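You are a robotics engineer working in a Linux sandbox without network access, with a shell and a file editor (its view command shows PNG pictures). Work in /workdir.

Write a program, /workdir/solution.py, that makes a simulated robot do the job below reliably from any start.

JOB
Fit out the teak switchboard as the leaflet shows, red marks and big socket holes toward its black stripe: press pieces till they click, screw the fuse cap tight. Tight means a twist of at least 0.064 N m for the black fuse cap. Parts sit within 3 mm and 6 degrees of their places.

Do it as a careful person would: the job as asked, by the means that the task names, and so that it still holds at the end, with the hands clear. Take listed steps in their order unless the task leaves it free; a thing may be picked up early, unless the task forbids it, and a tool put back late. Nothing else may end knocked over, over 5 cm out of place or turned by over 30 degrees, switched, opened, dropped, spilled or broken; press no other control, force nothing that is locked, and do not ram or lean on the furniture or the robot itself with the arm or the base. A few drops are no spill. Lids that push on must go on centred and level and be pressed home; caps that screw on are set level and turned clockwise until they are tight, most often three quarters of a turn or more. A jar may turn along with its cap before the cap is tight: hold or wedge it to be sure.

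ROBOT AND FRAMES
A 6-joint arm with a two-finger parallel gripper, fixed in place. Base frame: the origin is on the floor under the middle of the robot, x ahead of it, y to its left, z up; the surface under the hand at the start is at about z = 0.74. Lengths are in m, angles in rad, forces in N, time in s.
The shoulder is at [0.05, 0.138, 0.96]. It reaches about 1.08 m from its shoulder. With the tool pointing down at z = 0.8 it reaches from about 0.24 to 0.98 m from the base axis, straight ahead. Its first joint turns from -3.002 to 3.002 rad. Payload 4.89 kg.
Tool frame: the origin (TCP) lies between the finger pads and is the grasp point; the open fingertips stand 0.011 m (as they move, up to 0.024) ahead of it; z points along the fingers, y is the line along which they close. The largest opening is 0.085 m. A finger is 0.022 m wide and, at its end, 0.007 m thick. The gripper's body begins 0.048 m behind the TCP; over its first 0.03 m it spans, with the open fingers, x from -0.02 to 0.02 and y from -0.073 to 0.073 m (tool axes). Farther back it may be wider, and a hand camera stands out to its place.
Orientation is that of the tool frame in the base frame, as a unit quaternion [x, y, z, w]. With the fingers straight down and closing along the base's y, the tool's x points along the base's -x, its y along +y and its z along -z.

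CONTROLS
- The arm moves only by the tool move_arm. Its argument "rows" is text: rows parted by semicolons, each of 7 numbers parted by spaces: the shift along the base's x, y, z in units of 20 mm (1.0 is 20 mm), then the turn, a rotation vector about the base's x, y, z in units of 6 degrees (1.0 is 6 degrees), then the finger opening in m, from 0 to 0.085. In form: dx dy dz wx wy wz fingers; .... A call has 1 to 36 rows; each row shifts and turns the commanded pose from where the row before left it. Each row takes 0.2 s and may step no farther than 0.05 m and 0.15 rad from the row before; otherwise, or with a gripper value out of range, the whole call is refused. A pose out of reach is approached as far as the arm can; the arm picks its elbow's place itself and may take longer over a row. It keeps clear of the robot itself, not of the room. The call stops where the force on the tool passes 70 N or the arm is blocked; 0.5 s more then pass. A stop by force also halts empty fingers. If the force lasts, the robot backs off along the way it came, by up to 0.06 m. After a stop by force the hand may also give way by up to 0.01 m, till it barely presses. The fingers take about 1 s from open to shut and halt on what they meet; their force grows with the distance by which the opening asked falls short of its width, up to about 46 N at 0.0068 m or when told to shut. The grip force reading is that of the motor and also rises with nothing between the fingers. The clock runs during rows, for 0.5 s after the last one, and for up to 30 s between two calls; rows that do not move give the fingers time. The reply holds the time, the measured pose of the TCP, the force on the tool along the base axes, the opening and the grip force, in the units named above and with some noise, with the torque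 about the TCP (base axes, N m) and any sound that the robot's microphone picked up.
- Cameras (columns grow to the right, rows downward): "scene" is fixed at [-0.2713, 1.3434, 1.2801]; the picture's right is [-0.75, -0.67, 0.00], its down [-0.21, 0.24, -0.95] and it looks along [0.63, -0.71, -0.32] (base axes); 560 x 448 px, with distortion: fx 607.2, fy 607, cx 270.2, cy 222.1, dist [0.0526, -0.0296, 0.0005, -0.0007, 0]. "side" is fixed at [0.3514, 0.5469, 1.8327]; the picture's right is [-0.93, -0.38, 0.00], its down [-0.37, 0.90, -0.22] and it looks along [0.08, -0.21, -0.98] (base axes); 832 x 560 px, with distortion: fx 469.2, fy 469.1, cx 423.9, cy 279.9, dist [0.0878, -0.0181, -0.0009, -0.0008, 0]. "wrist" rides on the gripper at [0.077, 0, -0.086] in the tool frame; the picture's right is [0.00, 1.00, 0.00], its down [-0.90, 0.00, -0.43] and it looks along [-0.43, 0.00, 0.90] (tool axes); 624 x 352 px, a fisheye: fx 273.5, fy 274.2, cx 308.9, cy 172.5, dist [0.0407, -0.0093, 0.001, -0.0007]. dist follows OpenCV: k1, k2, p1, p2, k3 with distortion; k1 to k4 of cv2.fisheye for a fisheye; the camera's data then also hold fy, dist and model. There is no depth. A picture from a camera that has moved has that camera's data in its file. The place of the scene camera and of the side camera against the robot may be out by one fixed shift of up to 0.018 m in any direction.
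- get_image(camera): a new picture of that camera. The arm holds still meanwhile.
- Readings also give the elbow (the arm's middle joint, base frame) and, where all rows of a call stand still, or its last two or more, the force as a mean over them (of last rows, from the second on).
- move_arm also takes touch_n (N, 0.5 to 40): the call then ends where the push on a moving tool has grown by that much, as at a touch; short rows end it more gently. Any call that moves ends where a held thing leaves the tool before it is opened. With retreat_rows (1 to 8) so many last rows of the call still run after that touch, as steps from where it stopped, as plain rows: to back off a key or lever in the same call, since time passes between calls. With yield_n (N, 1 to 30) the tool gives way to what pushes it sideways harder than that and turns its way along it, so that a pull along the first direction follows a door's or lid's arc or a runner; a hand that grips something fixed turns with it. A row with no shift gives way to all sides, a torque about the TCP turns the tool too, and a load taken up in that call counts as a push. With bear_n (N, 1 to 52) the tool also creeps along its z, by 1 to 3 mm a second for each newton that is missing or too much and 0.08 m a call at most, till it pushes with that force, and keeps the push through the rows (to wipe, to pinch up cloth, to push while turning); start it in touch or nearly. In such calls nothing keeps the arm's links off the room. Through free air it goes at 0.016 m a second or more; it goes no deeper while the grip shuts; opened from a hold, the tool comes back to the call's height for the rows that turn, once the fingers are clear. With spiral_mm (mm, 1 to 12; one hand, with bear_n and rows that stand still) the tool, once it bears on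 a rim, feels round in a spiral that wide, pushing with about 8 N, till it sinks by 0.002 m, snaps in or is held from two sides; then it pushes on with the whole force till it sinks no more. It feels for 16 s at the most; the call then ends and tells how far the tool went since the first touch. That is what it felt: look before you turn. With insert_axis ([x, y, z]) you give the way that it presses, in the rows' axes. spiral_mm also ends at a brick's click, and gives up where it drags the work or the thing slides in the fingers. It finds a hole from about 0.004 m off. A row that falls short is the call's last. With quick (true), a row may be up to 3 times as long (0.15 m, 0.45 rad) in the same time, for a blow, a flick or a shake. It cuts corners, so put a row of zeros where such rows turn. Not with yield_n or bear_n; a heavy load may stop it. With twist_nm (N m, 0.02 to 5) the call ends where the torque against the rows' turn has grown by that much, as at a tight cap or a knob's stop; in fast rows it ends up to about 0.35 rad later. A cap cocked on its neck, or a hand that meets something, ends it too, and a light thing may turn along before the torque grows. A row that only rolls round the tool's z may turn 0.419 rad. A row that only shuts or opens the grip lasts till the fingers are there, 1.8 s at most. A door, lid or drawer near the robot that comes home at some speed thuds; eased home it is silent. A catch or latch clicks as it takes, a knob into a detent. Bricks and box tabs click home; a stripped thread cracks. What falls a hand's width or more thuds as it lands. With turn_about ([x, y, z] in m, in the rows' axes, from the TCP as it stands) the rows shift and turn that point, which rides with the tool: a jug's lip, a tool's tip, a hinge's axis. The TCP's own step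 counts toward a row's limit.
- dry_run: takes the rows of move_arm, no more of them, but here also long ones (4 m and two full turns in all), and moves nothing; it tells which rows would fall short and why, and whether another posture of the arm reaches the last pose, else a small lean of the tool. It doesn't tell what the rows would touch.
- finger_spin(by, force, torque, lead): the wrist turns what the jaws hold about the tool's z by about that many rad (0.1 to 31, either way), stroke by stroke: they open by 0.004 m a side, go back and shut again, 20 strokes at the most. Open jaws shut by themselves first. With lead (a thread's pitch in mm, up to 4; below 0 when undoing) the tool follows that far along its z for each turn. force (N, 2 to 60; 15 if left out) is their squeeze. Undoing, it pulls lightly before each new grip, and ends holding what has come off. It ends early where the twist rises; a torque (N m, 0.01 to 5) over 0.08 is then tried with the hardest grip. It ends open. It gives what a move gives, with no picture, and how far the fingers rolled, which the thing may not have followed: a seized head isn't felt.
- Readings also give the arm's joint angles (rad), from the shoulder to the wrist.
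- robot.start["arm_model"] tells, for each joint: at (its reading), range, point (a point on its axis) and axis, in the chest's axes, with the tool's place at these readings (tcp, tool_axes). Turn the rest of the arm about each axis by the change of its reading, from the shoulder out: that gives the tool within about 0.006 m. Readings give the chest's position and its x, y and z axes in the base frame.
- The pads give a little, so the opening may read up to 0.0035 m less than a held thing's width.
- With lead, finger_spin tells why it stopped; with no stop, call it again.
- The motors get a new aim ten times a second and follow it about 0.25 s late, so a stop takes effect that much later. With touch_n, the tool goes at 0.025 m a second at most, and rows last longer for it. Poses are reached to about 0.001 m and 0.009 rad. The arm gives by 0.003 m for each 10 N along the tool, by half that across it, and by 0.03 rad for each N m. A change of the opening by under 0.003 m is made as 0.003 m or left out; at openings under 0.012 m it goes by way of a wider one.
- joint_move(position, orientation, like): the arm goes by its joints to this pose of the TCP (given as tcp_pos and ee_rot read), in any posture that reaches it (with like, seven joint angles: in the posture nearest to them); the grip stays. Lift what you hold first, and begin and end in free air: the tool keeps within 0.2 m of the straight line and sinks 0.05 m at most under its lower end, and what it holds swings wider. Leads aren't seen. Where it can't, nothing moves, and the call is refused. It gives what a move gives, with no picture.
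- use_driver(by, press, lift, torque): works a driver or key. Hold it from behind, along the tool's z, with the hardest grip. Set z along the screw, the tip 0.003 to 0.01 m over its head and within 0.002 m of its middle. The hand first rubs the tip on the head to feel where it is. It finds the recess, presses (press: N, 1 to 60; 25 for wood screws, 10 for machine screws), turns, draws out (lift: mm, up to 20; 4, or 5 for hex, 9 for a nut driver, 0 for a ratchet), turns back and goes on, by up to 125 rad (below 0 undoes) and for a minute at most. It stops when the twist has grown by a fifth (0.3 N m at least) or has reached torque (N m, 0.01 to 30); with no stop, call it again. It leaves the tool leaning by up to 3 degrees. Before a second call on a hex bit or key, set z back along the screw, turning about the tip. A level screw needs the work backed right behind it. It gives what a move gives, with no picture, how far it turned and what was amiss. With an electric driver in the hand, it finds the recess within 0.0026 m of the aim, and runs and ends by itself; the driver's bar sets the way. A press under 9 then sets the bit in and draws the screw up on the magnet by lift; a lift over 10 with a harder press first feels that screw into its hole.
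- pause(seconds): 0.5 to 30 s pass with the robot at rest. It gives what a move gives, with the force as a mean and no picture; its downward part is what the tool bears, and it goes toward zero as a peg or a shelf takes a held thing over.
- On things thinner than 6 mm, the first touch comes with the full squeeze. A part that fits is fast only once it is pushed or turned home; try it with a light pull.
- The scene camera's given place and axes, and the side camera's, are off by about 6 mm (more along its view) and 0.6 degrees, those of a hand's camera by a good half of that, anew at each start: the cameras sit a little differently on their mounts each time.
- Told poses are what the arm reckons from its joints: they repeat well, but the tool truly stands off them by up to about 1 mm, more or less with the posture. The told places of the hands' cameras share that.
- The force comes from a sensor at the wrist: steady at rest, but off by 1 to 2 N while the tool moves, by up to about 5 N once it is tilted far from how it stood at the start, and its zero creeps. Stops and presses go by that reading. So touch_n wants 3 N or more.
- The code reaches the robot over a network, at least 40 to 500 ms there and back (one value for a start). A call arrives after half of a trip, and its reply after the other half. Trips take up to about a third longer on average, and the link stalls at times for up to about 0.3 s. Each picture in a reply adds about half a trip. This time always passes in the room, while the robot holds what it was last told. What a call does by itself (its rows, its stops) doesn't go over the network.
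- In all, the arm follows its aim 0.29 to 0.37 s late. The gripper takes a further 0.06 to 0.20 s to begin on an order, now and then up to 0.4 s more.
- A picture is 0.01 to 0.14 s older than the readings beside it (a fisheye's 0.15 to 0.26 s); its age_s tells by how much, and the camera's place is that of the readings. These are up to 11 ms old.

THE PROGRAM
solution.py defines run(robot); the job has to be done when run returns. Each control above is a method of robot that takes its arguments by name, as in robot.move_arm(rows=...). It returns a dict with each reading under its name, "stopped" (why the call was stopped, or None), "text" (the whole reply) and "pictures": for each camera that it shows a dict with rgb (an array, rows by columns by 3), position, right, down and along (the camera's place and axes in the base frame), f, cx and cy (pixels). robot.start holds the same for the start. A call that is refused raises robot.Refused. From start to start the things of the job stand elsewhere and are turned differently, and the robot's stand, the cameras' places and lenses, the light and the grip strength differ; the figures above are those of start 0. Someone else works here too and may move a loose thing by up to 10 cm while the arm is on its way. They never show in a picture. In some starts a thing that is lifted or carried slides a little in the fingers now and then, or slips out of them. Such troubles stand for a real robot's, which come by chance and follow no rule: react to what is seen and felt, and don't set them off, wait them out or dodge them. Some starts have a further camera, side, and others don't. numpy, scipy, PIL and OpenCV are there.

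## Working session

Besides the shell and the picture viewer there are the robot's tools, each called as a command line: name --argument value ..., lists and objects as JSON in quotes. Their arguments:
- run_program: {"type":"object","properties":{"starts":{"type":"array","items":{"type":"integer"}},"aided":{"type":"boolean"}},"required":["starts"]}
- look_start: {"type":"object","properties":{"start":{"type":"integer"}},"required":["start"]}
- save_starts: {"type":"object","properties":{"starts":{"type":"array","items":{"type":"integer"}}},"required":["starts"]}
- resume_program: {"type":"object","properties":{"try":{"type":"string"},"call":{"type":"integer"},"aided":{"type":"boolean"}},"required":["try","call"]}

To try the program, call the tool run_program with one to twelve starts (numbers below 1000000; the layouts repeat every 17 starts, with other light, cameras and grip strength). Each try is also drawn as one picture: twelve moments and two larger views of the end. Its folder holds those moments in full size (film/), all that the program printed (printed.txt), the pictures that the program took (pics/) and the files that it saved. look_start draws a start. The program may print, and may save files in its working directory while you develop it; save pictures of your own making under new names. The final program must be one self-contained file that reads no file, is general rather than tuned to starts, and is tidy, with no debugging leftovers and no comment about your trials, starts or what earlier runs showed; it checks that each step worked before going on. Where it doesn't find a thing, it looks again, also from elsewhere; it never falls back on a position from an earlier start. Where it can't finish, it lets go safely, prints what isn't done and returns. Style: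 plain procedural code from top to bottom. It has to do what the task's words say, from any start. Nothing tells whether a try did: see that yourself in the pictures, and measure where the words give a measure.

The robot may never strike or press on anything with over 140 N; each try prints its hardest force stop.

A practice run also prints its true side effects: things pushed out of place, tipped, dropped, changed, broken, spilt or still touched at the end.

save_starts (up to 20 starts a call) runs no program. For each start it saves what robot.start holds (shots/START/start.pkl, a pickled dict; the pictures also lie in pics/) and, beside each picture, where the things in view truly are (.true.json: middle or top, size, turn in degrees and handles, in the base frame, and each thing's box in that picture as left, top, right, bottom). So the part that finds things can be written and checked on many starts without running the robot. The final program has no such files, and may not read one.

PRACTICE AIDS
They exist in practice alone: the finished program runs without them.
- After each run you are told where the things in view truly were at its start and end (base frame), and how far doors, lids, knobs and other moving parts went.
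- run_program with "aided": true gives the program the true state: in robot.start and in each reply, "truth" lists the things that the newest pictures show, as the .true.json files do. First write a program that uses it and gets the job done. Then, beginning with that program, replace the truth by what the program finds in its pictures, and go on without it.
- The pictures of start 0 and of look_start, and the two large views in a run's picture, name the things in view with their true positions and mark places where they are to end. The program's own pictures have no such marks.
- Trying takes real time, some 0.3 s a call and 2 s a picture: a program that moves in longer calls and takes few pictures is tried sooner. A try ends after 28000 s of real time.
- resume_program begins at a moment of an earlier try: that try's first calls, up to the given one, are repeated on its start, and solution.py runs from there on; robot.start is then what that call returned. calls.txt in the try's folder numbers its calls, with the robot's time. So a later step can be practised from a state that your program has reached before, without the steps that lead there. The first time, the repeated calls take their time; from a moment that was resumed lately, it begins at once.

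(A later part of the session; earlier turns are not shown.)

```bash
cd /workdir && cat src/1_models.py src/2_arm.py
```

```text
"""Fit out the teak switchboard in the order of its leaflet.

Everything is found with the wrist camera, by fitting simple solid models to its
pictures. Poses are 4 x 4 matrices in the base frame; lengths are in metres and
angles in degrees unless a name or comment says otherwise.
"""
import functools
import itertools

import cv2
import numpy as np
from numpy.linalg import inv, norm
from scipy.optimize import least_squares
from scipy.spatial import ConvexHull
from scipy.spatial.transform import Rotation

MM = 0.001


# ---------------------------------------------------------------- geometry

def pose(at=(0, 0, 0), axes="Z", angles=0.0):
    matrix = np.eye(4)
    matrix[:3, 3] = at
    if np.any(angles):
        matrix[:3, :3] = Rotation.from_euler(axes, angles, degrees=True).as_matrix()
    return matrix


def shift(x=0.0, y=0.0, z=0.0):
    return pose((x, y, z))


def turn(axes, angles):
    return pose(axes=axes, angles=angles)


def raised(place, height):
    return shift(z=height) @ place


def twist(vector):
    """The pose for a shift followed by a rotation vector in radians."""
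    matrix = pose(vector[:3])
    matrix[:3, :3] = Rotation.from_rotvec(vector[3:]).as_matrix()
    return matrix


def apply(place, points):
    return np.asarray(points) @ place[:3, :3].T + place[:3, 3]


def rotation_between(start, end):
    return Rotation.from_matrix(end[:3, :3] @ start[:3, :3].T).as_rotvec(degrees=True)


def apart(first, second):
    return norm(first[:3, 3] - second[:3, 3])


def heading(vector):
    return np.degrees(np.arctan2(vector[1], vector[0]))


def tilt(place):
    return np.degrees(np.arccos(np.clip(place[2, 2], -1, 1)))


def box(colour, centre, size):
    """A solid, from measures in millimetres."""
    return {"colour": colour, "round": False,
            "centre": np.array(centre) * MM, "half": np.array(size) * MM / 2}


def cylinder(colour, centre, diameter, height):
    return {**box(colour, centre, (diameter, diameter, height)), "round": True}


def bounds(shape):
    """Centre and half size of the box round a list of solids."""
    low = np.min([solid["centre"] - solid["half"] for solid in shape], axis=0)
    high = np.max([solid["centre"] + solid["half"] for solid in shape], axis=0)
    return (low + high) / 2, (high - low) / 2


def cast(shape, place, eye, points):
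    """For each solid, the share of the way from the eye to each point at which it is hit."""
    rays = np.float32(np.tensordot(place[:3, :3], points - eye, (0, -1))) + np.float32(1e-9)
    eye = apply(inv(place), eye)
    hits = []
    for solid in shape:
        start, half = np.float32(eye - solid["centre"]), np.float32(solid["half"])
        near, far = np.float32(0), np.float32(np.inf)
        for axis in range(3):
            middle, extent = -start[axis] / rays[axis], np.abs(half[axis] / rays[axis])
            near, far = np.maximum(near, middle - extent), np.minimum(far, middle + extent)
        if solid["round"]:
            a, b = rays[0] ** 2 + rays[1] ** 2, rays[0] * start[0] + rays[1] * start[1]
            root = np.sqrt(np.maximum(b * b - a * (start[:2] @ start[:2] - half[0] ** 2), 0))
            near, far = np.maximum(near, (-b - root) / a), np.minimum(far, (root - b) / a)
        hits.append(np.where((far > near) & (near > 0), near, np.inf))
    return np.array(hits)


def distance_to(shape, place, points):
    """Signed distance from each point to the nearest solid of a shape."""
    local = apply(inv(place), points)
    nearest = np.full(local.shape[:-1], np.inf)
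    for solid in shape:
        offset = np.abs(local - solid["centre"])
        if solid["round"]:
            offset[..., 0], offset[..., 1] = np.hypot(offset[..., 0], offset[..., 1]), 0
        over = offset - solid["half"]
        outside = norm(np.maximum(over, 0), axis=-1)
        nearest = np.minimum(nearest, outside + np.minimum(over.max(-1), 0))
    return nearest


# ---------------------------------------------------------------- the kit

# The rows of the leaflet from left to right, with their distance from the board's middle.
# The board's x runs along the rows and its y points to the black stripe.
ROWS = {43: ("lamp", "holder", "rocker", "socket", "rocker", "socket"),
        -43: ("rocker", "rocker", "rocker", "rocker", "regulator", "bell", "blank")}
WIDE = ("socket", "regulator")
NARROW = ("rocker", "blank", "bell", "holder", "lamp")
ROUND = ("knob", "cap", "fuse")
LOOSE = WIDE + NARROW + ("wide", "narrow", "frame", "knob", "cap")
BOARD_HEIGHT = 0.045
ROUGH_TABLE_HEIGHT = 0.74


def list_wells():
    """Kind of module, x, y and pitch in millimetres for each well of the board."""
    wells = []
    for y, kinds in ROWS.items():
        x = -100
        for kind in kinds:
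            pitch = 50 if kind in WIDE else 25
            wells.append((kind, x + pitch / 2, y, pitch))
            x += pitch
    return wells


# A module's origin lies under its head; its y points to its red mark or its big hole.
NARROW_BODY = [box("light", (0, 0, 6), (24.2, 45, 12)), box("dark", (0, 0, -10), (19.8, 38, 20))]
WIDE_BODY = [box("pale", (0, 0, 6), (49.2, 45, 12)), box("dark", (0, 0, -10), (44.8, 38, 20))]
PLATE = [box("plate", (0, 0, -0.1), (237, 171, 0.1))] + [
    box("shade", (x, y, 0), (pitch - 3.8, 39.2, 0.1)) for _, x, y, pitch in list_wells()]
SHAPES = {
    "narrow": NARROW_BODY,
    "wide": WIDE_BODY,
    "blank": NARROW_BODY,
    "rocker": NARROW_BODY + [box("light", (0, 0, 13.5), (18.6, 33.6, 3)),
                             box("red", (0, 12, 15.2), (14, 6, 0.1))],
    "bell": NARROW_BODY + [box("blue", (0, 0, 13.7), (18.6, 33.6, 3.4))],
    "lamp": NARROW_BODY + [box("red", (0, 0, 13.5), (17.2, 31.2, 3))],
    "holder": NARROW_BODY + [cylinder("brass", (0, 0, 15.4), 12, 6.8)],
    "socket": WIDE_BODY,
    "regulator": WIDE_BODY + [cylinder("plate", (0, 0, 17.2), 6, 10.4)],
    "knob": [cylinder("light", (0, 0, 8.35), 29.5, 16.7)],
    "cap": [cylinder("dark", (0, 0, 11.5), 19.7, 23)],
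    "fuse": [cylinder("pale", (0, 0, 16), 6, 32)],
    "frame": [box("beige", (0, side * 32.15, 3.4), (233.8, 17.3, 6.8)) for side in (-1, 1)]
    + [box("beige", (side * 108.85, 0, 3.4), (16.1, 47, 6.8)) for side in (-1, 1)],
    "block": [box("pine", (0, 0, 6), (44, 44, 12))],
    "board": [box("wood", (0, 7, -22.7), (254, 212, 45)), box("shade", (0, 100, 0), (200, 12, 0.1)),
              box("plate", (0, 0, -43), (300, 22, 4))] + PLATE,
    "leaflet": [box("paper", (0, 152, -54), (436, 316, 120))],
}

# How each family of parts can rest on the table, with the turns about the upright to try.
FULL_TURN, HALF_TURN = range(0, 360, 15), range(0, 180, 15)
MODULE_RESTS = [(shift(z=0.02), HALF_TURN), (pose((0, 0, 0.014), "Y", 180), HALF_TURN),
                (pose((0, 0, 0.0221), "X", 79.5), FULL_TURN)]
RESTS = {
    "narrow": [(pose((0, 0, 0.012), "Y", -83), FULL_TURN)] + MODULE_RESTS,
    "wide": MODULE_RESTS + [(pose((0, 0, 0.0244), "Y", -83), FULL_TURN)],
    "knob": [(pose(), [0]), (pose((0, 0, 0.0147), "Y", -90), HALF_TURN)],
    "cap": [(pose(), [0]), (pose((0, 0, 0.0099), "Y", -90), HALF_TURN)],
    "fuse": [(pose((0, 0, 0.003), "Y", -90), HALF_TURN)],
    "block": [(pose(), range(0, 90, 15))],
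    "frame": [(shift(z=0.014), range(0, 180, 4)), (pose((0, 0, 0.0085), "X", 12), range(0, 360, 4)),
              (pose(), range(0, 180, 4))],
}
# A frame that has fallen may also lie on the modules, or lean on the board.
FRAME_ON_BOARD = [(shift(z=0.06), range(0, 180, 4))] + [
    (pose((0, 0, height), axis, angle), range(0, 360, 4))
    for height, axis, angle in ((0.052, "X", 12), (0.03, "Y", 15), (0.028, "X", 40))]

# How each family of parts is fitted. Heights are over the seat: where the part meets the rim,
# where it is surely in, the highest at which to release it, and its own top. Then the turn
# after which it looks the same, the push while held (N) and the opening for pressing it.
MODULE_FIT = {"rim": 0.02, "in": 0.0165, "release": 0.01, "top": 0.012,
              "turn": 180, "push": 24, "opening": 0.037, "clicks": True}
FITS = {
    "narrow": MODULE_FIT,
    "wide": MODULE_FIT,
    "frame": {"rim": 0.012, "in": 0.0095, "release": 0.008, "top": 0.0068,
              "turn": 180, "push": 8, "opening": 0.058, "clicks": True},
    "knob": {"rim": 0.0092, "in": 0.006, "release": 0.004, "top": 0.0167,
             "turn": 45, "push": 12, "opening": 0.014, "clicks": True},
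    "fuse": {"rim": 0.0188, "in": 0.012, "release": 0.009, "top": 0.032,
             "turn": 45, "push": 5, "opening": 0.0, "clicks": False},
    "cap": {"rim": 0.019, "in": 0.004, "release": 0.002, "top": 0.023,
            "turn": 45, "push": 5, "opening": 0.0, "clicks": False},
}
CAP_TORQUE = 0.12  # N m, safely over the 0.064 that counts as tight
CELL = 3 * MM
APPROACH = 0.045
HOUSING_RADIUS = 0.065
ARM_STIFFNESS = 2400  # N/m, upright


# ---------------------------------------------------------------- the arm

# The robot, its last reply, the measured and the commanded tool pose, the commanded
# opening, what it holds or has lost, the poses it failed to reach, the arm's measures and
# the camera's mount.
bot = {}


def connect(robot):
    start = robot.start
    model = start["arm_model"]
    points = np.array(model["point"]) + start["chest position"]
    across = np.array(model["axis"][1])
    picture = start["pictures"]["wrist"]
    bot.clear()
    bot.update(robot=robot, grip=0.085, heard="", held=None, lost=None, blocked=[], base=points[0],
               side=(points[6] - points[0]) @ across,
               span=sum(norm(np.cross(points[b] - points[a], across)) for a, b in ((1, 3), (3, 4))),
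               wrist=abs((points[6] - points[5]) @ model["axis"][5]),
               hand=(np.array(model["tcp"]) - model["point"][5]) @ model["axis"][6])
    take_reply(start)
    bot["aim"] = bot["tool"].copy()
    bot["told mount"] = bot["mount"] = inv(bot["tool"]) @ told_camera(picture)


def take_reply(reply):
    tool = pose(reply["tcp_pos"])
    tool[:3, :3] = Rotation.from_quat(reply["ee_rot"]).as_matrix()
    bot.update(reply=reply, tool=tool, heard=bot["heard"] + str(reply.get("heard", "")))
    return reply


def fingertip(opening):
    """How far the fingertips stand ahead of the TCP."""
    return np.sqrt(0.0575 ** 2 - (opening / 2 - 0.0057) ** 2) - 0.0334


def hand_shape(opening):
    """The fingers, the gripper's body and the camera as solids in the tool frame."""
    tip, half = fingertip(opening) / MM, opening / 2 / MM
    solids = []
    for side in (-1, 1):
        solids += [box("dark", (0, side * (half + 3.5), tip - 19), (22, 7, 38)),
                   box("dark", (0, side * (half + 10), tip - 24), (16, 6, 36)),
                   box("dark", (0, side * (half + 15), tip - 51), (40, 36, 28)),
                   box("dark", (0, side * (half * 0.2 + 38), -75), (42, half * 0.4 + 42, 48))]
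    return solids + [box("dark", (0, 0, -73), (40, 60, 54)),
                     cylinder("dark", (0, 0, -170), 78, 140),
                     box("dark", (-42, 0, -100), (22, 34, 36)),
                     box("dark", (64, 0, -101), (54, 28, 30))]


def posture(tool):
    """For a tool pose: the arm's stretch (1 is straight), the sine of the wrist's bend,
    the last joint's angle, and points along the wrist's housings."""
    along = tool[:3, 2]
    wrist = tool[:3, 3] - bot["hand"] * along - bot["base"]
    swing = np.arctan2(wrist[1], wrist[0]) - np.arcsin(min(1, bot["side"] / norm(wrist[:2])))
    across = np.array([-np.sin(swing), np.cos(swing), 0])
    axis = np.cross(across, along)
    bend = norm(axis)
    axis /= bend
    knuckle = wrist + bot["wrist"] * axis
    forearm = knuckle - bot["side"] * across
    roll = np.degrees(np.arctan2(-axis @ tool[:3, 1], axis @ tool[:3, 0]))
    housings = np.array([wrist, knuckle, (knuckle + forearm) / 2, forearm]) + bot["base"]
    return norm(forearm) / bot["span"], bend, roll, housings


def reachable(tool):
    stretch, bend, roll, housings = posture(tool)
    at_body = housings[-1, 0] < 0.08 and abs(housings[-1, 1]) < 0.37
    blocked = any(apart(tool, other) < 0.02 and np.sum(tool[:3, :3] * other[:3, :3]) > 2.9
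                  for other in bot["blocked"])
    return 0.27 < stretch < 0.99 and bend > 0.4 and abs(roll) < 166 and not at_body and not blocked


def way_between(start, end, count):
    """Poses along a straight line that keep the last joint between its two end angles."""
    normal = np.cross(start[:3, 2], end[:3, 2])
    lean = normal / (norm(normal) + 1e-12) * np.arctan2(norm(normal), start[:3, 2] @ end[:3, 2])
    rolls = posture(start)[2], posture(end)[2]
    way = []
    for share in np.linspace(0, 1, count + 1)[1:]:
        tool = twist([0, 0, 0, *(share * lean)]) @ start
        tool[:3, 3] = start[:3, 3] + share * (end[:3, 3] - start[:3, 3])
        way.append(tool @ turn("Z", np.interp(share, (0, 1), rolls) - posture(tool)[2]))
    return way


def send(way, rest=1, **options):
    """Command a list of poses and some rows at rest; keep track of the commanded pose."""
    start, rows = bot["aim"].copy(), []
    for tool in way:
        step = np.round((tool[:3, 3] - bot["aim"][:3, 3]) / 0.02, 2)
        spin = np.round(rotation_between(bot["aim"], tool) / 6, 2)
        bot["aim"][:3, 3] += step * 0.02
        bot["aim"][:3, :3] = (twist([0, 0, 0, *np.radians(spin * 6)]) @ bot["aim"])[:3, :3]
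        rows.append([*step, *spin, bot["grip"]])
    rows += [[0] * 6 + [bot["grip"]]] * rest
    for first in range(0, len(rows), 36):
        text = ";".join(" ".join(f"{value:.4f}" for value in row) for row in rows[first:first + 36])
        stopped = take_reply(bot["robot"].move_arm(rows=text, **options))["stopped"]
        if stopped and "touch_n" in options:
            line = bot["aim"][:3, 3] - start[:3, 3]
            share = (bot["tool"][:3, 3] - start[:3, 3]) @ line / (line @ line + 1e-12)
            bot["aim"][:3, 3] = start[:3, 3] + share * line
        elif stopped:
            bot["aim"] = bot["tool"].copy()
        check_hold()
        if stopped:
            return stopped
    return None


def check_hold():
    """Notice if the held part has slipped out, and note where that happened."""
    held, reply = bot["held"], bot["reply"]
    if held and ("left the tool" in str(reply["stopped"]) or reply["width"] < bot["grip"] + 3 * MM):
        bot.update(held=None, lost={"kind": held["kind"], "pose": bot["tool"] @ inv(held["grasp"])})
        raise RuntimeError(f"the {held['kind']} slipped out of the fingers")


def slide(goal, step=0.035, rest=1, **options):
    """Go straight toward a pose; returns why the move was stopped, or None."""
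    coarse = [bot["aim"]] + way_between(bot["aim"], goal, 6)
    swing = 6 * max(norm(rotation_between(a, b)) for a, b in zip(coarse, coarse[1:]))
    count = int(max(apart(bot["aim"], goal) / step, swing / 7.2)) + 1
    return send(way_between(bot["aim"], goal, count), rest, **options)


def trim_aim():
    """With the hand in free air, bring the tracked command in line with the measured pose."""
    offset = bot["tool"][:3, 3] - bot["aim"][:3, 3]
    spin = rotation_between(bot["aim"], bot["tool"])
    astray = norm(offset) > 1.6 * MM or norm(spin) > 0.8
    gain = 1.0 if astray else 0.2
    position = bot["aim"][:3, 3] + gain * offset
    bot["aim"] = twist([0, 0, 0, *np.radians(gain * spin)]) @ bot["aim"]
    bot["aim"][:3, 3] = position
    return astray


def move(goal):
    """Go straight to a pose through free air, gently with a load. Failing that, go back."""
    start = bot["aim"].copy()
    for _ in range(3):
        stopped = slide(goal, 0.02 if bot["held"] else 0.035)
        if not trim_aim() and not stopped:
            return
        if stopped and "left the tool" not in stopped:
            break
    bot["blocked"] += [tool for tool in (bot["tool"], goal) if apart(tool, start) > 0.03]
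    slide(start)
    trim_aim()
    raise RuntimeError(stopped or "the arm does not reach its aim")


def set_grip(opening):
    bot["grip"] = float(np.clip(opening, 0, 0.085))
    send([], rest=4)


def bear_down(force, rows=8, **options):
    """Push straight down with a force."""
    send([], rest=rows, bear_n=force, insert_axis=[0, 0, -1], **options)
    bot["aim"][2, 3] = bot["tool"][2, 3] - bot["reply"]["ft_force"][2] / ARM_STIFFNESS


def height_over(tool):
    return bot["tool"][2, 3] - tool[2, 3]


def push_down(goal, force):
    """Push down step by step until a pose's height or a force is reached, or something clicks."""
    clicks = bot["heard"].count("snap")
    for _ in range(10):
        step = min(height_over(goal), 0.7 * (force - norm(bot["reply"]["ft_force"])) / ARM_STIFFNESS, 5 * MM)
        if step < 0.8 * MM or bot["heard"].count("snap") > clicks:
            return
        if slide(raised(bot["aim"], -step), step=2 * MM, rest=2):
            return


def back_off(way):
    """Leave a contact along a straight way, and take up the commanded pose afresh."""
    goal = shift(*way) @ bot["aim"]
    for _ in range(3):
        if not slide(goal, step=0.015, rest=2):
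            break
    if trim_aim():
        move(goal)
```

```bash
cd /workdir && cat src/3_vision.py src/4_paths.py src/5_find.py
```

```text
# ---------------------------------------------------------------- pictures

# What is known of the bench: the board's pose, the table's frame and the things on it.
# A thing is a dict of its kind and its pose.
bench = {}


def told_camera(picture):
    camera = pose(picture["position"])
    camera[:3, :3] = np.transpose([picture["right"], picture["down"], picture["along"]])
    return camera


def take_view():
    reply = bot["robot"].get_image(camera="wrist")
    picture = reply["pictures"]["wrist"]
    bot["heard"] += str(reply.get("heard", ""))
    tool = told_camera(picture) @ inv(bot["told mount"])
    tool[:3, 3] = bot["tool"][:3, 3]
    return make_view(picture, tool, bot["reply"]["width"])


def make_view(picture, tool, opening):
    """A picture with the hand's pose and with each pixel's colour relative to the table's
    wood: its warmth (0 is grey, 1 is wood), its yellowness and its log brightness."""
    rgb = np.asarray(picture["rgb"], np.float32)
    red, green, blue = cv2.split(np.log(cv2.GaussianBlur(rgb, (0, 0), 0.7) + 4))
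    wood = (red - green > 0.11) & (green - blue > 0.1) & (green > 3.7)
    warm, yellow = red - blue, 2 * green - red - blue
    usual = [np.median(layer[wood]) if wood.sum() > 2000 else default
             for layer, default in ((warm, 0.48), (yellow, 0.04), (green, 4.8))]
    weight = wood.astype(np.float32)
    light = cv2.blur(weight * (green - usual[2]), (121, 121)) / (cv2.blur(weight, (121, 121)) + 0.1)
    tones = cv2.merge([warm / usual[0], yellow - usual[1], green - usual[2] - light])
    return {"lens": picture, "tool": tool, "opening": opening, "tones": tones,
            "sharp": 255 * (rgb / 255) ** 1.4}


def eye_of(view):
    return (view["tool"] @ bot["mount"])[:3, 3]


def project(view, points):
    lens = view["lens"]
    x, y, z = np.moveaxis(apply(inv(view["tool"] @ bot["mount"]), points), -1, 0)
    radius = np.hypot(x, y) + 1e-12
    angle = np.arctan2(radius, z)
    scale = angle * np.polyval([*lens["dist"][::-1], 1], angle ** 2) / radius
    return np.stack([lens["cx"] + lens["f"] * x * scale, lens["cy"] + lens["fy"] * y * scale], -1)


def sample(image, pixels, method=cv2.INTER_LINEAR):
    grid = pixels.astype(np.float32).reshape(len(pixels), -1, 2)
    return cv2.remap(image, grid, None, method).reshape(*pixels.shape[:-1], 3)


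def in_sight(view, points, things=()):
    """Which points lie in the picture, hidden neither by the hand nor by the given things."""
    height, width = view["tones"].shape[:2]
    offset = np.abs(project(view, points) - (width / 2, height / 2))
    seen = (offset[..., 1] < height / 2 - 4) & (norm(offset, axis=-1) < width / 2 - 15)
    fingers = [{**solid, "half": solid["half"] + (1.5 * MM, 0.5 * MM, 0.5 * MM)}
               for solid in hand_shape(view["opening"])[:-3]]
    screens = [(fingers, view["tool"])] + [(hull(thing), thing["pose"]) for thing in things]
    for shape, place in screens:
        seen &= cast(shape, place, eye_of(view), points).min(0) > 0.995
    return seen


def hull(thing):
    """The solids that make a thing's bulk."""
    return [solid for solid in SHAPES[thing["kind"]] if solid["half"].min() > 0.2 * MM]


def likeness(colour, tones):
    """From -1 to 1, how much pixels look like a colour of the models."""
    warm, yellow, bright = np.moveaxis(tones, -1, 0)
    grey = (0.9 - np.abs(warm + 0.28)) / 0.25
    red = np.minimum((-0.22 - yellow) / 0.15, (warm - 0.6) / 0.3)
    # Plastic in the shade is lit by the table, and so grows warmer as it darkens.
    plastic = (0.7 - 0.4 * np.clip(bright, -0.45, 0) - warm) / 0.25
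    lightness = bright + 1.4 * np.clip(warm, 0, 0.8)
    tests = {"light": (np.maximum(plastic, np.minimum(red, 0.3)), (lightness - 0.1) / 0.6),
             "pale": (plastic, 0.7 + lightness / 0.9),
             "dark": (np.maximum(plastic, (-0.65 - bright) / 0.3), (0.55 - lightness) / 0.5),
             "plate": (grey, (bright + 0.55) / 0.25, (0.65 - bright) / 0.2),
             "paper": (grey, (bright + 0.5) / 0.4),
             "shade": ((-0.25 - bright) / 0.2,),
             "wood": (-grey, (0.3 - bright) / 0.12),
             "beige": ((bright - 0.2) / 0.15, (yellow - 0.01) / 0.05, (warm - 0.2) / 0.2),
             "pine": ((yellow - 0.05) / 0.06, (warm - 0.3) / 0.2),
             "red": (red,),
             "blue": ((-0.45 - warm) / 0.4,),
             "brass": ((warm - 1.0) / 0.5, (yellow - 0.1) / 0.15)}[colour]
    return np.clip(np.min(tests, axis=0), -1, 1).astype(np.float32)


def level_grid(centre, cells, pitch):
    steps = np.arange(-cells, cells + 1) * pitch
    x, y = np.meshgrid(steps, steps, indexing="ij")
    return np.stack([x, y, 0 * x], -1) + centre


def match(views, shape, guesses, reach, pitch, things=()):
    """Slide a shape's silhouette over the pictures, level and by up to reach, from each of
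    some guessed poses. Returns the matching area, its share of the silhouette and the pose."""
    centre, half = bounds(shape)
    cells, extra = int(1.25 * norm(half) / pitch) + 2, int(reach / pitch) + 1
    grid = level_grid(np.mean([apply(guess, centre) for guess in guesses], axis=0), cells + extra, pitch)
    colours = np.array([solid["colour"] for solid in shape])
    scores, sizes = np.zeros((len(guesses), 2 * extra + 1, 2 * extra + 1)), np.ones(len(guesses))
    for view in views:
        tones, seen = sample(view["tones"], project(view, grid)), in_sight(view, grid, things)
        layers = {colour: likeness(colour, tones) * seen for colour in sorted(set(colours))}
        for number, guess in enumerate(guesses):
            hits = cast(shape, guess, eye_of(view), grid[extra:-extra, extra:-extra])
            covered, painted = np.isfinite(hits.min(0)), colours[hits.argmin(0)]
            sizes[number] += covered.sum()
            for colour, layer in layers.items():
                template = np.float32(covered & (painted == colour))
                scores[number] += cv2.matchTemplate(layer, template, cv2.TM_CCORR)
    number, i, j = np.unravel_index(scores.argmax(), scores.shape)
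    return (scores.max() * pitch ** 2 / len(views), scores.max() / sizes[number],
            shift((i - extra) * pitch, (j - extra) * pitch) @ guesses[number])


def outline(shape, place, eye):
    """Points and directions along those edges of a shape that it does not hide itself."""
    points, directions = [], []
    local_eye = apply(inv(place), eye)
    for solid in shape:
        centre, half = solid["centre"], solid["half"]
        if solid["round"]:
            angles = np.linspace(0, 2 * np.pi, 12 + int(half[0] / MM * 1.5), endpoint=False)
            spokes = np.stack([np.cos(angles), np.sin(angles), 0 * angles], -1)
            toward = local_eye - centre
            spread = np.degrees(np.arccos(min(1, half[0] / norm(toward[:2]))))
            lines = [(2, apply(turn("Z", heading(toward) + side * spread), (half[0], 0, 0)))
                     for side in (-1, 1)]
            for side in (-1, 1):
                points.append(centre + half[0] * spokes + (0, 0, side * half[2]))
                directions.append(np.cross((0, 0, 1), spokes))
        else:
            lines = [(axis, np.roll((0, a, b), axis) * half)
                     for axis in range(3) for a in (-1, 1) for b in (-1, 1)]
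        for axis, middle in lines:
            if half[axis] > 2 * MM and (half[2] > 0.2 * MM or middle[2] > 0):
                steps = np.linspace(-1, 1, int(2.4 * np.sqrt(half[axis] / MM))) * (half[axis] - 2 * MM)
                points.append(centre + middle + np.outer(steps, np.eye(3)[axis]))
                directions.append(np.tile(np.eye(3)[axis], (len(steps), 1)))
    points = apply(place, np.vstack(points))
    shown = cast(shape, place, eye, points).min(0) > 0.998
    return points[shown], (np.vstack(directions) @ place[:3, :3].T)[shown]


def find_edges(view, shape, place, reach, things=()):
    """Look for each visible model edge within reach pixels. Returns the model's points, how
    their pixels move across the edge as they shift, and the misfits (nan where none is found)."""
    points, directions = outline(shape, place, eye_of(view))
    seen = in_sight(view, points, things)
    points, directions = points[seen], directions[seen]
    if not len(points):
        return points, points, np.zeros(0)
    pixels = project(view, points)
    motion = np.stack([project(view, points + 1e-5 * axis) - pixels for axis in np.eye(3)], -1) / 1e-5
    along = np.einsum("nij,nj->ni", motion, directions)
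    along /= norm(along, axis=1, keepdims=True) + 1e-9
    across = along[:, ::-1] * (1, -1)
    steps = np.arange(-reach - 1, reach + 1.1, 0.5)
    line = pixels[:, None] + steps[:, None] * across[:, None]
    profile = np.mean([sample(view["sharp"], line + side * along[:, None], cv2.INTER_CUBIC)
                       for side in (-1.2, 0, 1.2)], axis=0)
    slope = norm(profile[:, 2:] - profile[:, :-2], axis=-1)
    before, peak, after = slope[:, :-2], slope[:, 1:-1], slope[:, 2:]
    offsets = steps[2:-2] + 0.25 * (before - after) / np.minimum(before - 2 * peak + after, -1e-6)
    merit = ((peak >= before) & (peak > after) & (peak > 7)) * np.sqrt(peak)
    merit = merit * np.exp(-0.5 * (steps[2:-2] / reach) ** 2)
    misfit = np.where(merit.max(1) > 0, offsets[np.arange(len(points)), merit.argmax(1)], np.nan)
    return points, np.einsum("ni,nij->nj", across, motion), misfit


def refine(views, shape, guess, play, axes=np.eye(4), reaches=(4, 3, 2, 1.5), things=()):
    """Fit a shape's edges to the pictures. play is how far the guess may be out along and
    about the given axes, in mm and degrees. Returns the pose and the share of edges found."""
    frame = axes.copy()
    frame[:3, 3] = apply(guess, bounds(shape)[0])
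    stiffness = np.diag(1 / np.r_[np.multiply(play[:3], MM), np.radians(play[3:])] ** 2)
    change, place, support = np.zeros(6), guess, 0.0
    for reach in reaches:
        found = [find_edges(view, shape, place, reach, things) for view in views]
        points, pull, misfit = (np.concatenate(part) for part in zip(*found))
        good = np.isfinite(misfit)
        if good.sum() < 8:
            return guess, 0.0
        pull = pull[good] @ frame[:3, :3]
        slopes = np.hstack([pull, np.cross(apply(inv(frame), points[good]) - change[:3], pull)])
        step = np.zeros(6)
        for _ in range(6):
            weighted = slopes.T / (1 + ((misfit[good] - slopes @ step) / (0.35 * reach)) ** 2)
            step = np.linalg.solve(weighted @ slopes + stiffness,
                                   weighted @ misfit[good] - stiffness @ change)
        change += step
        place = frame @ twist(change) @ inv(frame) @ guess
        support = np.sum(np.abs(misfit[good] - slopes @ step) < 0.8) / len(misfit)
    return place, support


def viewpoint(target, distance, bearing, slant):
    """The tool pose from which the camera looks at a point, slanting toward a bearing."""
    camera = pose(target, "ZYZ", (bearing, 180 - slant, 90)) @ shift(z=-distance)
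    return camera @ inv(bot["mount"])


# ---------------------------------------------------------------- keeping clear

def skin(shape, pitch=6 * MM):
    """Points spread over the faces of a shape."""
    points = []
    for solid in shape:
        step = max(pitch, solid["half"].min() / 2)
        ticks = [np.linspace(-1, 1, int(2 * half / step) + 2) for half in solid["half"]]
        cube = np.stack(np.meshgrid(*ticks), -1).reshape(-1, 3)
        cube = cube[np.abs(cube).max(1) == 1]
        if solid["round"]:
            cube[:, :2] /= np.maximum(norm(cube[:, :2], axis=1, keepdims=True), 1)
        points.append(solid["centre"] + cube * solid["half"])
    return np.vstack(points)


@functools.lru_cache(maxsize=None)
def hand_skin(opening):
    return skin(hand_shape(opening))


@functools.lru_cache(maxsize=None)
def extent(kind):
    return bounds(SHAPES[kind])


def gap_to(things, points, enough=0.02):
    """The least distance from the points to the things, up to what is enough."""
    gap, low, high = enough, points.min(0), points.max(0)
    for thing in things:
        centre, half = middle(thing), np.abs(thing["pose"][:3, :3]) @ extent(thing["kind"])[1] + max(gap, 0)
        if (centre + half > low).all() and (centre - half < high).all():
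            near = points[points[:, 2] < centre[2] + half[2]]
            near = near[(np.abs(near - centre) < half).all(1)]
            if len(near):
                gap = min(gap, distance_to(hull(thing), thing["pose"], near).min())
    return gap


def clearance(tool, opening, things, load=np.zeros((0, 3))):
    """How far hand, wrist and load stay from the table and the things; below 0 out of reach."""
    if not reachable(tool):
        return -1.0
    points, housings = apply(tool, np.vstack([hand_skin(opening), load])), posture(tool)[3]
    height = min(points[:, 2].min(), housings[:, 2].min() - HOUSING_RADIUS) - bench["table"][2, 3]
    if height < 0:
        return height
    return min(height, gap_to(things, points), gap_to(things, housings, 0.1) - HOUSING_RADIUS)


def held_skin():
    held = bot["held"]
    return apply(inv(held["grasp"]), skin(hull(held))) if held else np.zeros((0, 3))


def route_is_clear(route):
    """Whether the legs of a route keep at least about as clear as its two ends do."""
    load, opening = held_skin(), round(max(bot["grip"], bot["reply"]["width"]), 3)
    ends = [clearance(tool, opening, bench["things"], load) for tool in (route[0], route[-1])]
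    needs = np.full(len(route) - 1, 0.015)
    needs[0] = min(needs[0], ends[0] - 2 * MM, abs(ends[0]) / 2)
    needs[-1] = min(needs[-1], ends[1] / 2)
    for start, end, need in zip(route, route[1:], needs):
        count = int(apart(start, end) / 0.02 + abs(posture(start)[2] - posture(end)[2]) / 12) + 1
        if any(clearance(tool, opening, bench["things"], load) < need
               for tool in way_between(start, end, count)):
            return False
    return True


def travel(goal):
    """Go up, across and down to a pose, clear of all that is known to be there.
    A load is carried no higher than it has to be."""
    start, table = bot["aim"].copy(), bench["table"]
    if apart(start, goal) < 0.06 and route_is_clear([start, goal]):
        move(goal)
        return
    outward = (start + goal)[:3, 3] / 2 * (1, 1, 0)
    levels = [(height, height) for height in (0.13, 0.16, 0.22, 0.34)]
    levels += [(0.14, 0.09), (0.09, 0.14), (0.16, 0), (0, 0.16)]
    if bot["held"]:
        levels = [(0, start[2, 3] - table[2, 3]), (0, 0.13), (0.1, 0.13)] + levels
    for detour in (None, apply(table, (0, -0.1, 0)), 0.6 * outward / norm(outward)):
        for heights in table[2, 3] + np.array(levels):
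            first, last = (raised(tool, max(0, height - tool[2, 3]))
                           for tool, height in zip((start, goal), heights))
            route = [start, first, last, goal]
            if detour is not None:
                route.insert(2, way_between(first, last, 2)[0])
                route[2][:2, 3] = detour[:2]
            if route_is_clear(route):
                for before, tool in zip(route, route[1:]):
                    if not np.allclose(before, tool):
                        move(tool)
                return
    bot["blocked"].append(goal)
    raise RuntimeError("there is no clear way for the arm")


def look_at(point, distance, bearing, slant):
    """Take a picture of a point from as near the wished direction as is safe."""
    options = itertools.product(range(-160, 181, 20), (0, -10, 10, -20, 20, 30), (1, 1.25, 1.5, 2))
    for swing, lean, farther in sorted(options, key=lambda o: abs(o[0]) + 2.5 * abs(o[1]) + 120 * o[2]):
        tool = viewpoint(point, distance * farther, bearing + swing, slant + lean)
        if (tool[2, 3] > bench["table"][2, 3] + 0.075 and reachable(raised(tool, 0.05))
                and clearance(tool, 0.085, bench["things"]) > 0.018
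                and not hidden(point, (tool @ bot["mount"])[:3, 3])):
            bot["grip"] = 0.085
            travel(tool)
            return take_view()
    raise RuntimeError("the camera cannot get a view")


def hidden(point, eye):
    return any(cast(hull(thing), thing["pose"], eye, point[None]).min() < 0.98 for thing in fixtures())


def fixtures():
    return things_like("board", "leaflet")


def things_like(*kinds):
    return [thing for thing in bench["things"] if thing["kind"] in kinds]


def all_but(*things):
    return [other for other in bench["things"] if not any(other is thing for thing in things)]


def middle(thing):
    return apply(thing["pose"], extent(thing["kind"])[0])


# ---------------------------------------------------------------- finding things

def find_board():
    """Look round from high up until the board shows; returns its rough pose."""
    ahead = heading(bot["tool"][:3, 3])
    move(raised(bot["aim"], max(0, ROUGH_TABLE_HEIGHT + 0.36 - bot["aim"][2, 3])))
    for bearing in ahead + np.array([0, 30, -30, -60, 60, 90, -90]):
        spot = apply(turn("Z", bearing), (0.7, 0, ROUGH_TABLE_HEIGHT + BOARD_HEIGHT))
        move(viewpoint(spot, 0.48, bearing, 28))
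        view = take_view()
        guesses = [pose(spot, "Z", angle) for angle in range(0, 360, 6)]
        _, share, place = match([view], SHAPES["board"], guesses, 0.4, 4 * MM)
        if share > 0.4:
            move(viewpoint(place[:3, 3], 0.33, heading(place[:3, 3]), 22))
            view = take_view()
            guesses = [place @ turn("Z", flip + angle) for flip in (0, 180) for angle in range(-9, 10)]
            _, share, place = match([view], SHAPES["board"], guesses, 0.04, 2 * MM)
            if share > 0.5:
                return place
    raise RuntimeError("the switchboard is nowhere to be seen")


def calibrate(rough):
    """See the board from several sides, to learn both its pose and the camera's true mount."""
    sights = []
    for x, side, slant, distance in ((0, 0, 8, 0.24), (0, 85, 25, 0.2), (0, 125, 10, 0.2),
                                     (-0.11, 0, 25, 0.2), (0, 0, 42, 0.2), (0.11, 0, 25, 0.2),
                                     (0, -85, 25, 0.2), (0, -115, 10, 0.2)):
        tool = viewpoint(apply(rough, (x, 0, 0)), distance, heading(rough[:3, 3]) - 10 + side, slant)
        if not reachable(tool):
            continue
        move(tool)
        view = take_view()
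        place = match([view], SHAPES["board"], [rough], 0.014, MM)[2]
        place, support = refine([view], PLATE, place, (5, 5, 5, 1, 1, 2), reaches=(3, 3, 2, 2, 1.5))
        if support > 0.6:
            points = find_edges(view, PLATE, place, 1.5)[0]
            sights.append((view, apply(inv(place), points), project(view, points)))
    if len(sights) < 3:
        raise RuntimeError("the switchboard's wells cannot be made out")

    def misfit(change):
        bot["mount"] = bot["told mount"] @ twist(change[:6])
        bench["board"] = rough @ twist([*change[6:9], 0, 0, change[9]])
        return np.concatenate([(project(view, apply(bench["board"], points)) - pixels).ravel()
                               for view, points, pixels in sights])

    misfit(least_squares(misfit, np.zeros(10), x_scale=MM, loss="soft_l1").x)
    bench["table"] = raised(bench["board"], -BOARD_HEIGHT)
    bench["things"] = [{"kind": "board", "pose": bench["board"]}]


def feel_board():
    """Touch the middle of the plate with shut fingers, to learn the bench's exact height."""
    tool = bench["board"] @ pose((0, 0, fingertip(0)), "ZY", (90, 180))
    bot["grip"] = 0.0
    travel(raised(tool, 0.03))
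    move(raised(tool, 0.005))
    bear_down(8)
    error = bot["tool"][2, 3] - tool[2, 3]
    back_off((0, 0, 0.05))
    for place in (bench["board"], bench["table"]):
        place[2, 3] += error
```

```bash
cd /workdir && cat src/6_survey.py
```

```text
def things_near(point):
    """The things near enough to hide part of what lies at a point."""
    return [thing for thing in bench["things"]
            if norm(middle(thing) - point) < 0.1 + norm(bounds(hull(thing))[1])]


def others(thing):
    return [other for other in things_near(middle(thing)) if other is not thing]


def on_table(x, y, angle=0.0):
    return bench["table"] @ pose((x, y, 0), "Z", angle)


def work_area(height):
    """A level grid over the table round the board."""
    x, y = np.meshgrid(np.arange(-0.5, 0.68, CELL), np.arange(-0.3, 0.34, CELL), indexing="ij")
    return apply(bench["table"], np.stack([x, y, 0 * x + height], -1))


def find_table_top(views):
    """Note the edges of the wooden top, as far as the work area reaches."""
    grid = work_area(0)
    wood = np.max([likeness("wood", sample(view["tones"], project(view, grid))) * in_sight(view, grid)
                   for view in views], axis=0)
    bench["edges"] = ConvexHull(grid[cv2.blur(wood, (7, 7)) > 0.8][:, :2]).equations


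def margin_on_table(points):
    return 3 * CELL - np.max(points[..., :2] @ bench["edges"][:, :2].T + bench["edges"][:, 2], axis=-1)


def colour_map(views, colours, height, known):
    """For a level grid, how far the views agree that something of these colours is there."""
    grid, layers = work_area(height), []
    for view in views:
        rays = grid - eye_of(view)
        ground = grid - rays * height / rays[..., 2:]
        seen = in_sight(view, ground, known) & (margin_on_table(ground) > 0) & (norm(rays, axis=-1) < 0.55)
        tones = sample(view["tones"], project(view, grid))
        layers.append(np.max([likeness(colour, tones) for colour in colours], axis=0) * seen)
    return grid, np.sum(layers, axis=0) / np.maximum(np.count_nonzero(layers, axis=0), 1)


def best_views(views, point, radius, count):
    """The views that show most of a patch of the table, and from nearest."""
    patch = level_grid(point, 3, radius / 3)
    return sorted(views, key=lambda view: norm(eye_of(view) - point)
                  - 2 * in_sight(view, patch, fixtures()).mean())[:count]


def find_leaflet():
    """Find the leaflet that leans behind the board, so as to keep clear of it."""
    foot = [box("wood", (0, -6, -1), (480, 44, 1)), box("paper", (0, 8, 0), (424, 16, 0.1))]
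    sheet = [box("paper", (0, 152, 0), (424, 304, 0.1))]
    guesses = [on_table(0.05, 0.22, angle) for angle in range(-20, 21, 2)]
    views = [look_at(apply(bench["table"], (x, 0.25, 0.05)), 0.4, heading(bench["table"][:3, 1]), 35)
             for x in (0.2, 0.03, -0.14)]
    _, share, place = match(views, foot, guesses, 0.2, 3 * MM, fixtures())
    if share > 0.3:
        place = refine(views, sheet, place @ turn("X", 59), (10, 10, 1, 2, 0.1, 2), place, (8, 6, 4, 3, 2))[0]
        bench["things"].append({"kind": "leaflet", "pose": place})


def recognise(views, point, families, reach, things):
    """The part, other than the given things, that best explains the pictures round a point; or None."""
    ground, results = (*point[:2], bench["table"][2, 3]), []
    near_board = apart(pose(ground), bench["table"]) < 0.24
    for family in families:
        shape = SHAPES[family]
        centre, half = bounds(shape)
        pitch = (2.5 if norm(half) > 0.1 else 1.3) * MM
        for rest, angles in RESTS[family] + (FRAME_ON_BOARD if family == "frame" and near_board else []):
            centred = shift(*-apply(rest, centre)[:2]) @ rest
            guesses = [pose(ground, "Z", angle) @ centred for angle in angles]
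            results.append((*match(views, shape, guesses, reach, pitch, things), family, pitch))
    best, top = None, 0.0
    for _, share, place, family, pitch in sorted(results, key=lambda result: -result[0])[:4]:
        if share < 0.25:
            continue
        shape = SHAPES[family]
        pivot = pose(apply(place, bounds(shape)[0]))
        angles = np.linspace(-1, 1, 5) * (2 if pitch > 2 * MM else 7)
        guesses = [pivot @ turn("Z", angle) @ inv(pivot) @ place for angle in angles]
        area, share, place = match(views, shape, guesses, 3 * pitch, pitch / 1.5, things)
        if family == "frame":
            place = refine(views, shape, place, (5, 5, 5, 5, 5, 3), reaches=(7, 6, 5, 4), things=things)[0]
        place, support = refine(views, shape, place, (3, 3, 0.5, 1.5, 1.5, 5), things=things)
        known = any(apart(place, thing["pose"]) < 5 * MM for thing in things)
        sure = share > 0.35 and support > (0.68 if family in ROUND and tilt(place) > 45 else 0.55)
        if sure and not known and area * support ** 2 > top:
            best, top = {"kind": family, "pose": place, "support": support}, area * support ** 2
    return best


def find_parts(views, centre, radius):
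    """Add the small parts that show within a radius and are not yet known."""
    grid, evidence = colour_map(views, ["pale", "dark"], 0.016, bench["things"])
    evidence = cv2.blur(evidence, (5, 5)) * (norm(grid - centre, axis=-1) < radius)
    while evidence.max() > 0.5:
        point = grid[np.unravel_index(evidence.argmax(), evidence.shape)]
        evidence[norm(grid - point, axis=-1) < 0.018] = 0
        part = recognise(best_views(views, point, 0.04, 2), point,
                         ("narrow", "wide", "knob", "cap"), 0.025, things_near(point))
        if part:
            bench["things"].append(part)
            evidence[distance_to(hull(part), part["pose"], grid) < 0.012] = 0


def find_large(views, kind, count, radius):
    """Add frames or the fuse's block, until so many are known."""
    grid, evidence = colour_map(views, [SHAPES[kind][0]["colour"]], 0.014, bench["things"])
    evidence = cv2.blur(np.maximum(evidence, 0), (int(radius / CELL),) * 2)
    for _ in range(6):
        if len(things_like(kind)) >= count:
            return
        point = grid[np.unravel_index(evidence.argmax(), evidence.shape)]
        thing = recognise(best_views(views, point, radius, 2), point, [kind], radius, bench["things"])
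        if thing:
            bench["things"].append(thing)
            evidence[distance_to(hull(thing), thing["pose"], grid) < 0.03] = 0
        else:
            evidence[norm(grid - point, axis=-1) < 0.6 * radius] = 0


def refresh(views, centre, radius):
    """Bring the list of loose things round a point up to date."""
    for thing in things_like(*LOOSE):
        points = apply(thing["pose"], skin(hull(thing)))
        clear = [view for view in views if in_sight(view, points, others(thing)).mean() > 0.75]
        if clear and not thing.get("seated") and norm(middle(thing) - centre) < radius:
            if match(clear, SHAPES[thing["kind"]], [thing["pose"]], 3 * MM, 1.5 * MM)[1] < 0.25:
                bench["things"] = all_but(thing)
    find_parts(views, centre, radius)


def survey():
    """Look over the whole work area, each time from a little elsewhere, and note all that lies there."""
    bench["surveys"] = bench.get("surveys", 0) + 1
    offset = 0.03 * (bench["surveys"] % 3 - 1)
    spots = [(-0.12, -0.11), (-0.35, -0.11), (-0.33, 0), (-0.3, 0.12), (-0.1, 0.14), (0.12, 0.14),
             (0.32, 0.13), (0.5, 0.1), (0.5, -0.11), (0.32, -0.11), (0.12, -0.11)]
    views = [look_at(apply(bench["table"], (x + offset, y, 0.05)), 0.27, heading(bench["table"][:3, 1]), 15)
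             for x, y in spots]
    find_table_top(views)
    find_large(views, "frame", 2, 0.12)
    find_large(views, "block", 1, 0.04)
    if not things_like("fuse"):
        bench["things"] += [{"kind": "fuse", "pose": block["pose"]} for block in things_like("block")]
    refresh(views, bench["table"][:3, 3], 1.0)


def patch_tones(view, place, spots):
    """The mean tones round some spots of a part, given in millimetres; None if one is hidden."""
    points = apply(place, [level_grid(np.multiply(spot, MM), 1, 0.8 * MM) for spot in spots])
    sight = eye_of(view) - place[:3, 3]
    if sight @ place[:3, 2] < 0.4 * norm(sight) or not in_sight(view, points, fixtures()).all():
        return None
    return sample(view["tones"], project(view, points)).mean((1, 2))


def read_face(view, part):
    """Tell a module's kind from its face, and turn its y to its red mark or big hole."""
    if not in_sight(view, apply(part["pose"], level_grid((0, 0, 0.015), 1, 0.008)), others(part)).all():
        return
    place = part["pose"]
    if part["kind"] == "narrow":
        spots = [(0, 0, 15), (0, 12, 15.2), (0, -12, 15.2), (0, 3.5, 17), (0, -3.5, 17)]
        tones = patch_tones(view, place, spots)
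        if tones is None:
            return
        red = likeness("red", tones) > 0
        if likeness("blue", tones)[:3].min() > 0:
            part["kind"] = "bell"
        elif red[:3].all():
            part["kind"] = "lamp"
        elif red[1] != red[2]:
            part.update(kind="rocker", pose=place @ turn("Z", 180 * red[2]))
        elif likeness("brass", tones)[3:].max() > 0:
            part["kind"] = "holder"
        elif np.ptp(tones, axis=0).max() < 0.3 and abs(tones[:, 0].mean()) < 0.9:
            part["kind"] = "blank"
    elif part["kind"] == "wide":
        spots = [(0, 11.4, 12), (9.5, -9, 12), (-9.5, -9, 12), (11, 11, 12), (-11, 11, 12), (0, -11, 12)]
        turned = [patch_tones(view, place @ turn("Z", 90 * quarter), spots) for quarter in range(4)]
        if any(tones is None for tones in turned):
            return
        depths = [tones[3:, 2].mean() - tones[:3, 2].max() for tones in turned]
        if max(depths) > 0.6:
            part.update(kind="socket", pose=place @ turn("Z", 90 * np.argmax(depths)))
        elif max(depths) < 0.2:
            part["kind"] = "regulator"


def family_of(kind):
    return "narrow" if kind in NARROW else "wide" if kind in WIDE else kind


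def study(views, part):
    """Fit a part afresh to close pictures; returns it as now known, or None if it is gone."""
    point, family = middle(part), family_of(part["kind"])
    families = ["frame"] if family == "frame" else ["narrow", "wide", "knob", "cap"]
    bench["things"] = all_but(part)
    found = dict(part) if family == "fuse" else recognise(views, point, families, 0.015, things_near(point))
    if not found:
        return None
    if found["kind"] == "wide":
        fits = [refine(views, WIDE_BODY, found["pose"] @ turn("Z", angle), (3, 3, 1, 1.5, 1.5, 5),
                       things=things_near(point)) for angle in (0, 90)]
        found["pose"] = max(fits, key=lambda fit: fit[1])[0]
    for view in views:
        read_face(view, found)
    found["pose"], found["support"] = refine(views, SHAPES[found["kind"]], found["pose"],
                                             (2, 2, 0.5, 1.5, 1.5, 3), things=things_near(point))
    if found["support"] < 0.5:
        return None
    bench["things"].append(found)
    return found


def look_round(point):
    """Two views of the surroundings of a point on the table."""
    table = bench["table"]
    centre = np.array([*point[:2], table[2, 3] + 0.05])
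    return [look_at(centre + table[:3, :3] @ step, 0.28, heading(table[:3, 1]), 15)
            for step in ((-0.04, -0.03, 0), (0.04, 0.08, 0))]


def visits(part):
    """How often a part has lately been inspected where it lies."""
    return sum(norm(point - middle(part)) < 0.015 for point in bench["visits"])


def inspect(part):
    """Look at a part closely from two sides; returns it as now known, or None if it is gone."""
    point, face = middle(part), part["pose"][:3, 2]
    bearing = (heading(-face) if abs(face[2]) < 0.7 else heading(point)) + (0, 30, -30)[visits(part) % 3]
    bench["visits"].append(point)
    distance = 0.23 if part["kind"] == "frame" else 0.18
    views = [look_at(point, distance, bearing, 40)]
    views.append(look_at(point, distance, bearing + np.copysign(50, posture(bot["tool"])[2]), 20))
    found = study(views, part)
    if not found:
        views = look_round(point)
        find_large(views, "frame", 2, 0.12)
    refresh(views, point, 0.16)
    return found


def board_picture():
    """A level grid just over the board, and its tones as seen from straight above."""
    board = bench["board"]
    view = look_at(apply(board, (0, 0.07, 0)), 0.29, heading(board[:3, 1]), 13)
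    grid = apply(board, level_grid((0, 0.007, 0.015), 79, CELL / 2)[:, 13:-13])
    return grid, sample(view["tones"], project(view, grid))


def largest_patch(grid, mask):
    """A level pose on the largest patch of a mask, with its y across the patch; or None."""
    pitch = norm(grid[0, 1] - grid[0, 0])
    mask = cv2.morphologyEx(np.uint8(mask), cv2.MORPH_OPEN, np.ones((3, 3)))
    count, labels = cv2.connectedComponents(cv2.dilate(mask, np.ones((int(0.012 / pitch),) * 2)))
    patch = max((grid[(labels == label) & (mask > 0)] for label in range(count)), key=len)
    if len(patch) * pitch ** 2 < 0.012 ** 2:
        return None
    centre, (length, width), angle = cv2.minAreaRect(np.float32(patch[:, :2]))
    return pose((*centre, patch[0, 2]), "Z", angle + 90 * (width > length))


def stray_on_board():
    """Where the board looks otherwise than after the last finished step, or None."""
    grid, tones = board_picture()
    return largest_patch(grid, norm((tones - bench["picture"]) * (0.3, 0.5, 1), axis=-1) > 0.45)


def stray_on_table(views, point):
    """Where something unrecognised lies on the table near a point, or None."""
    grid, evidence = colour_map(views, ["pale", "dark"], 0.016, bench["things"])
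    near = (norm(grid[..., :2] - point[:2], axis=-1) < 0.15) & (apply(inv(bench["table"]), grid)[..., 0] > -0.43)
    return largest_patch(grid, near & (evidence > 0.4))
```

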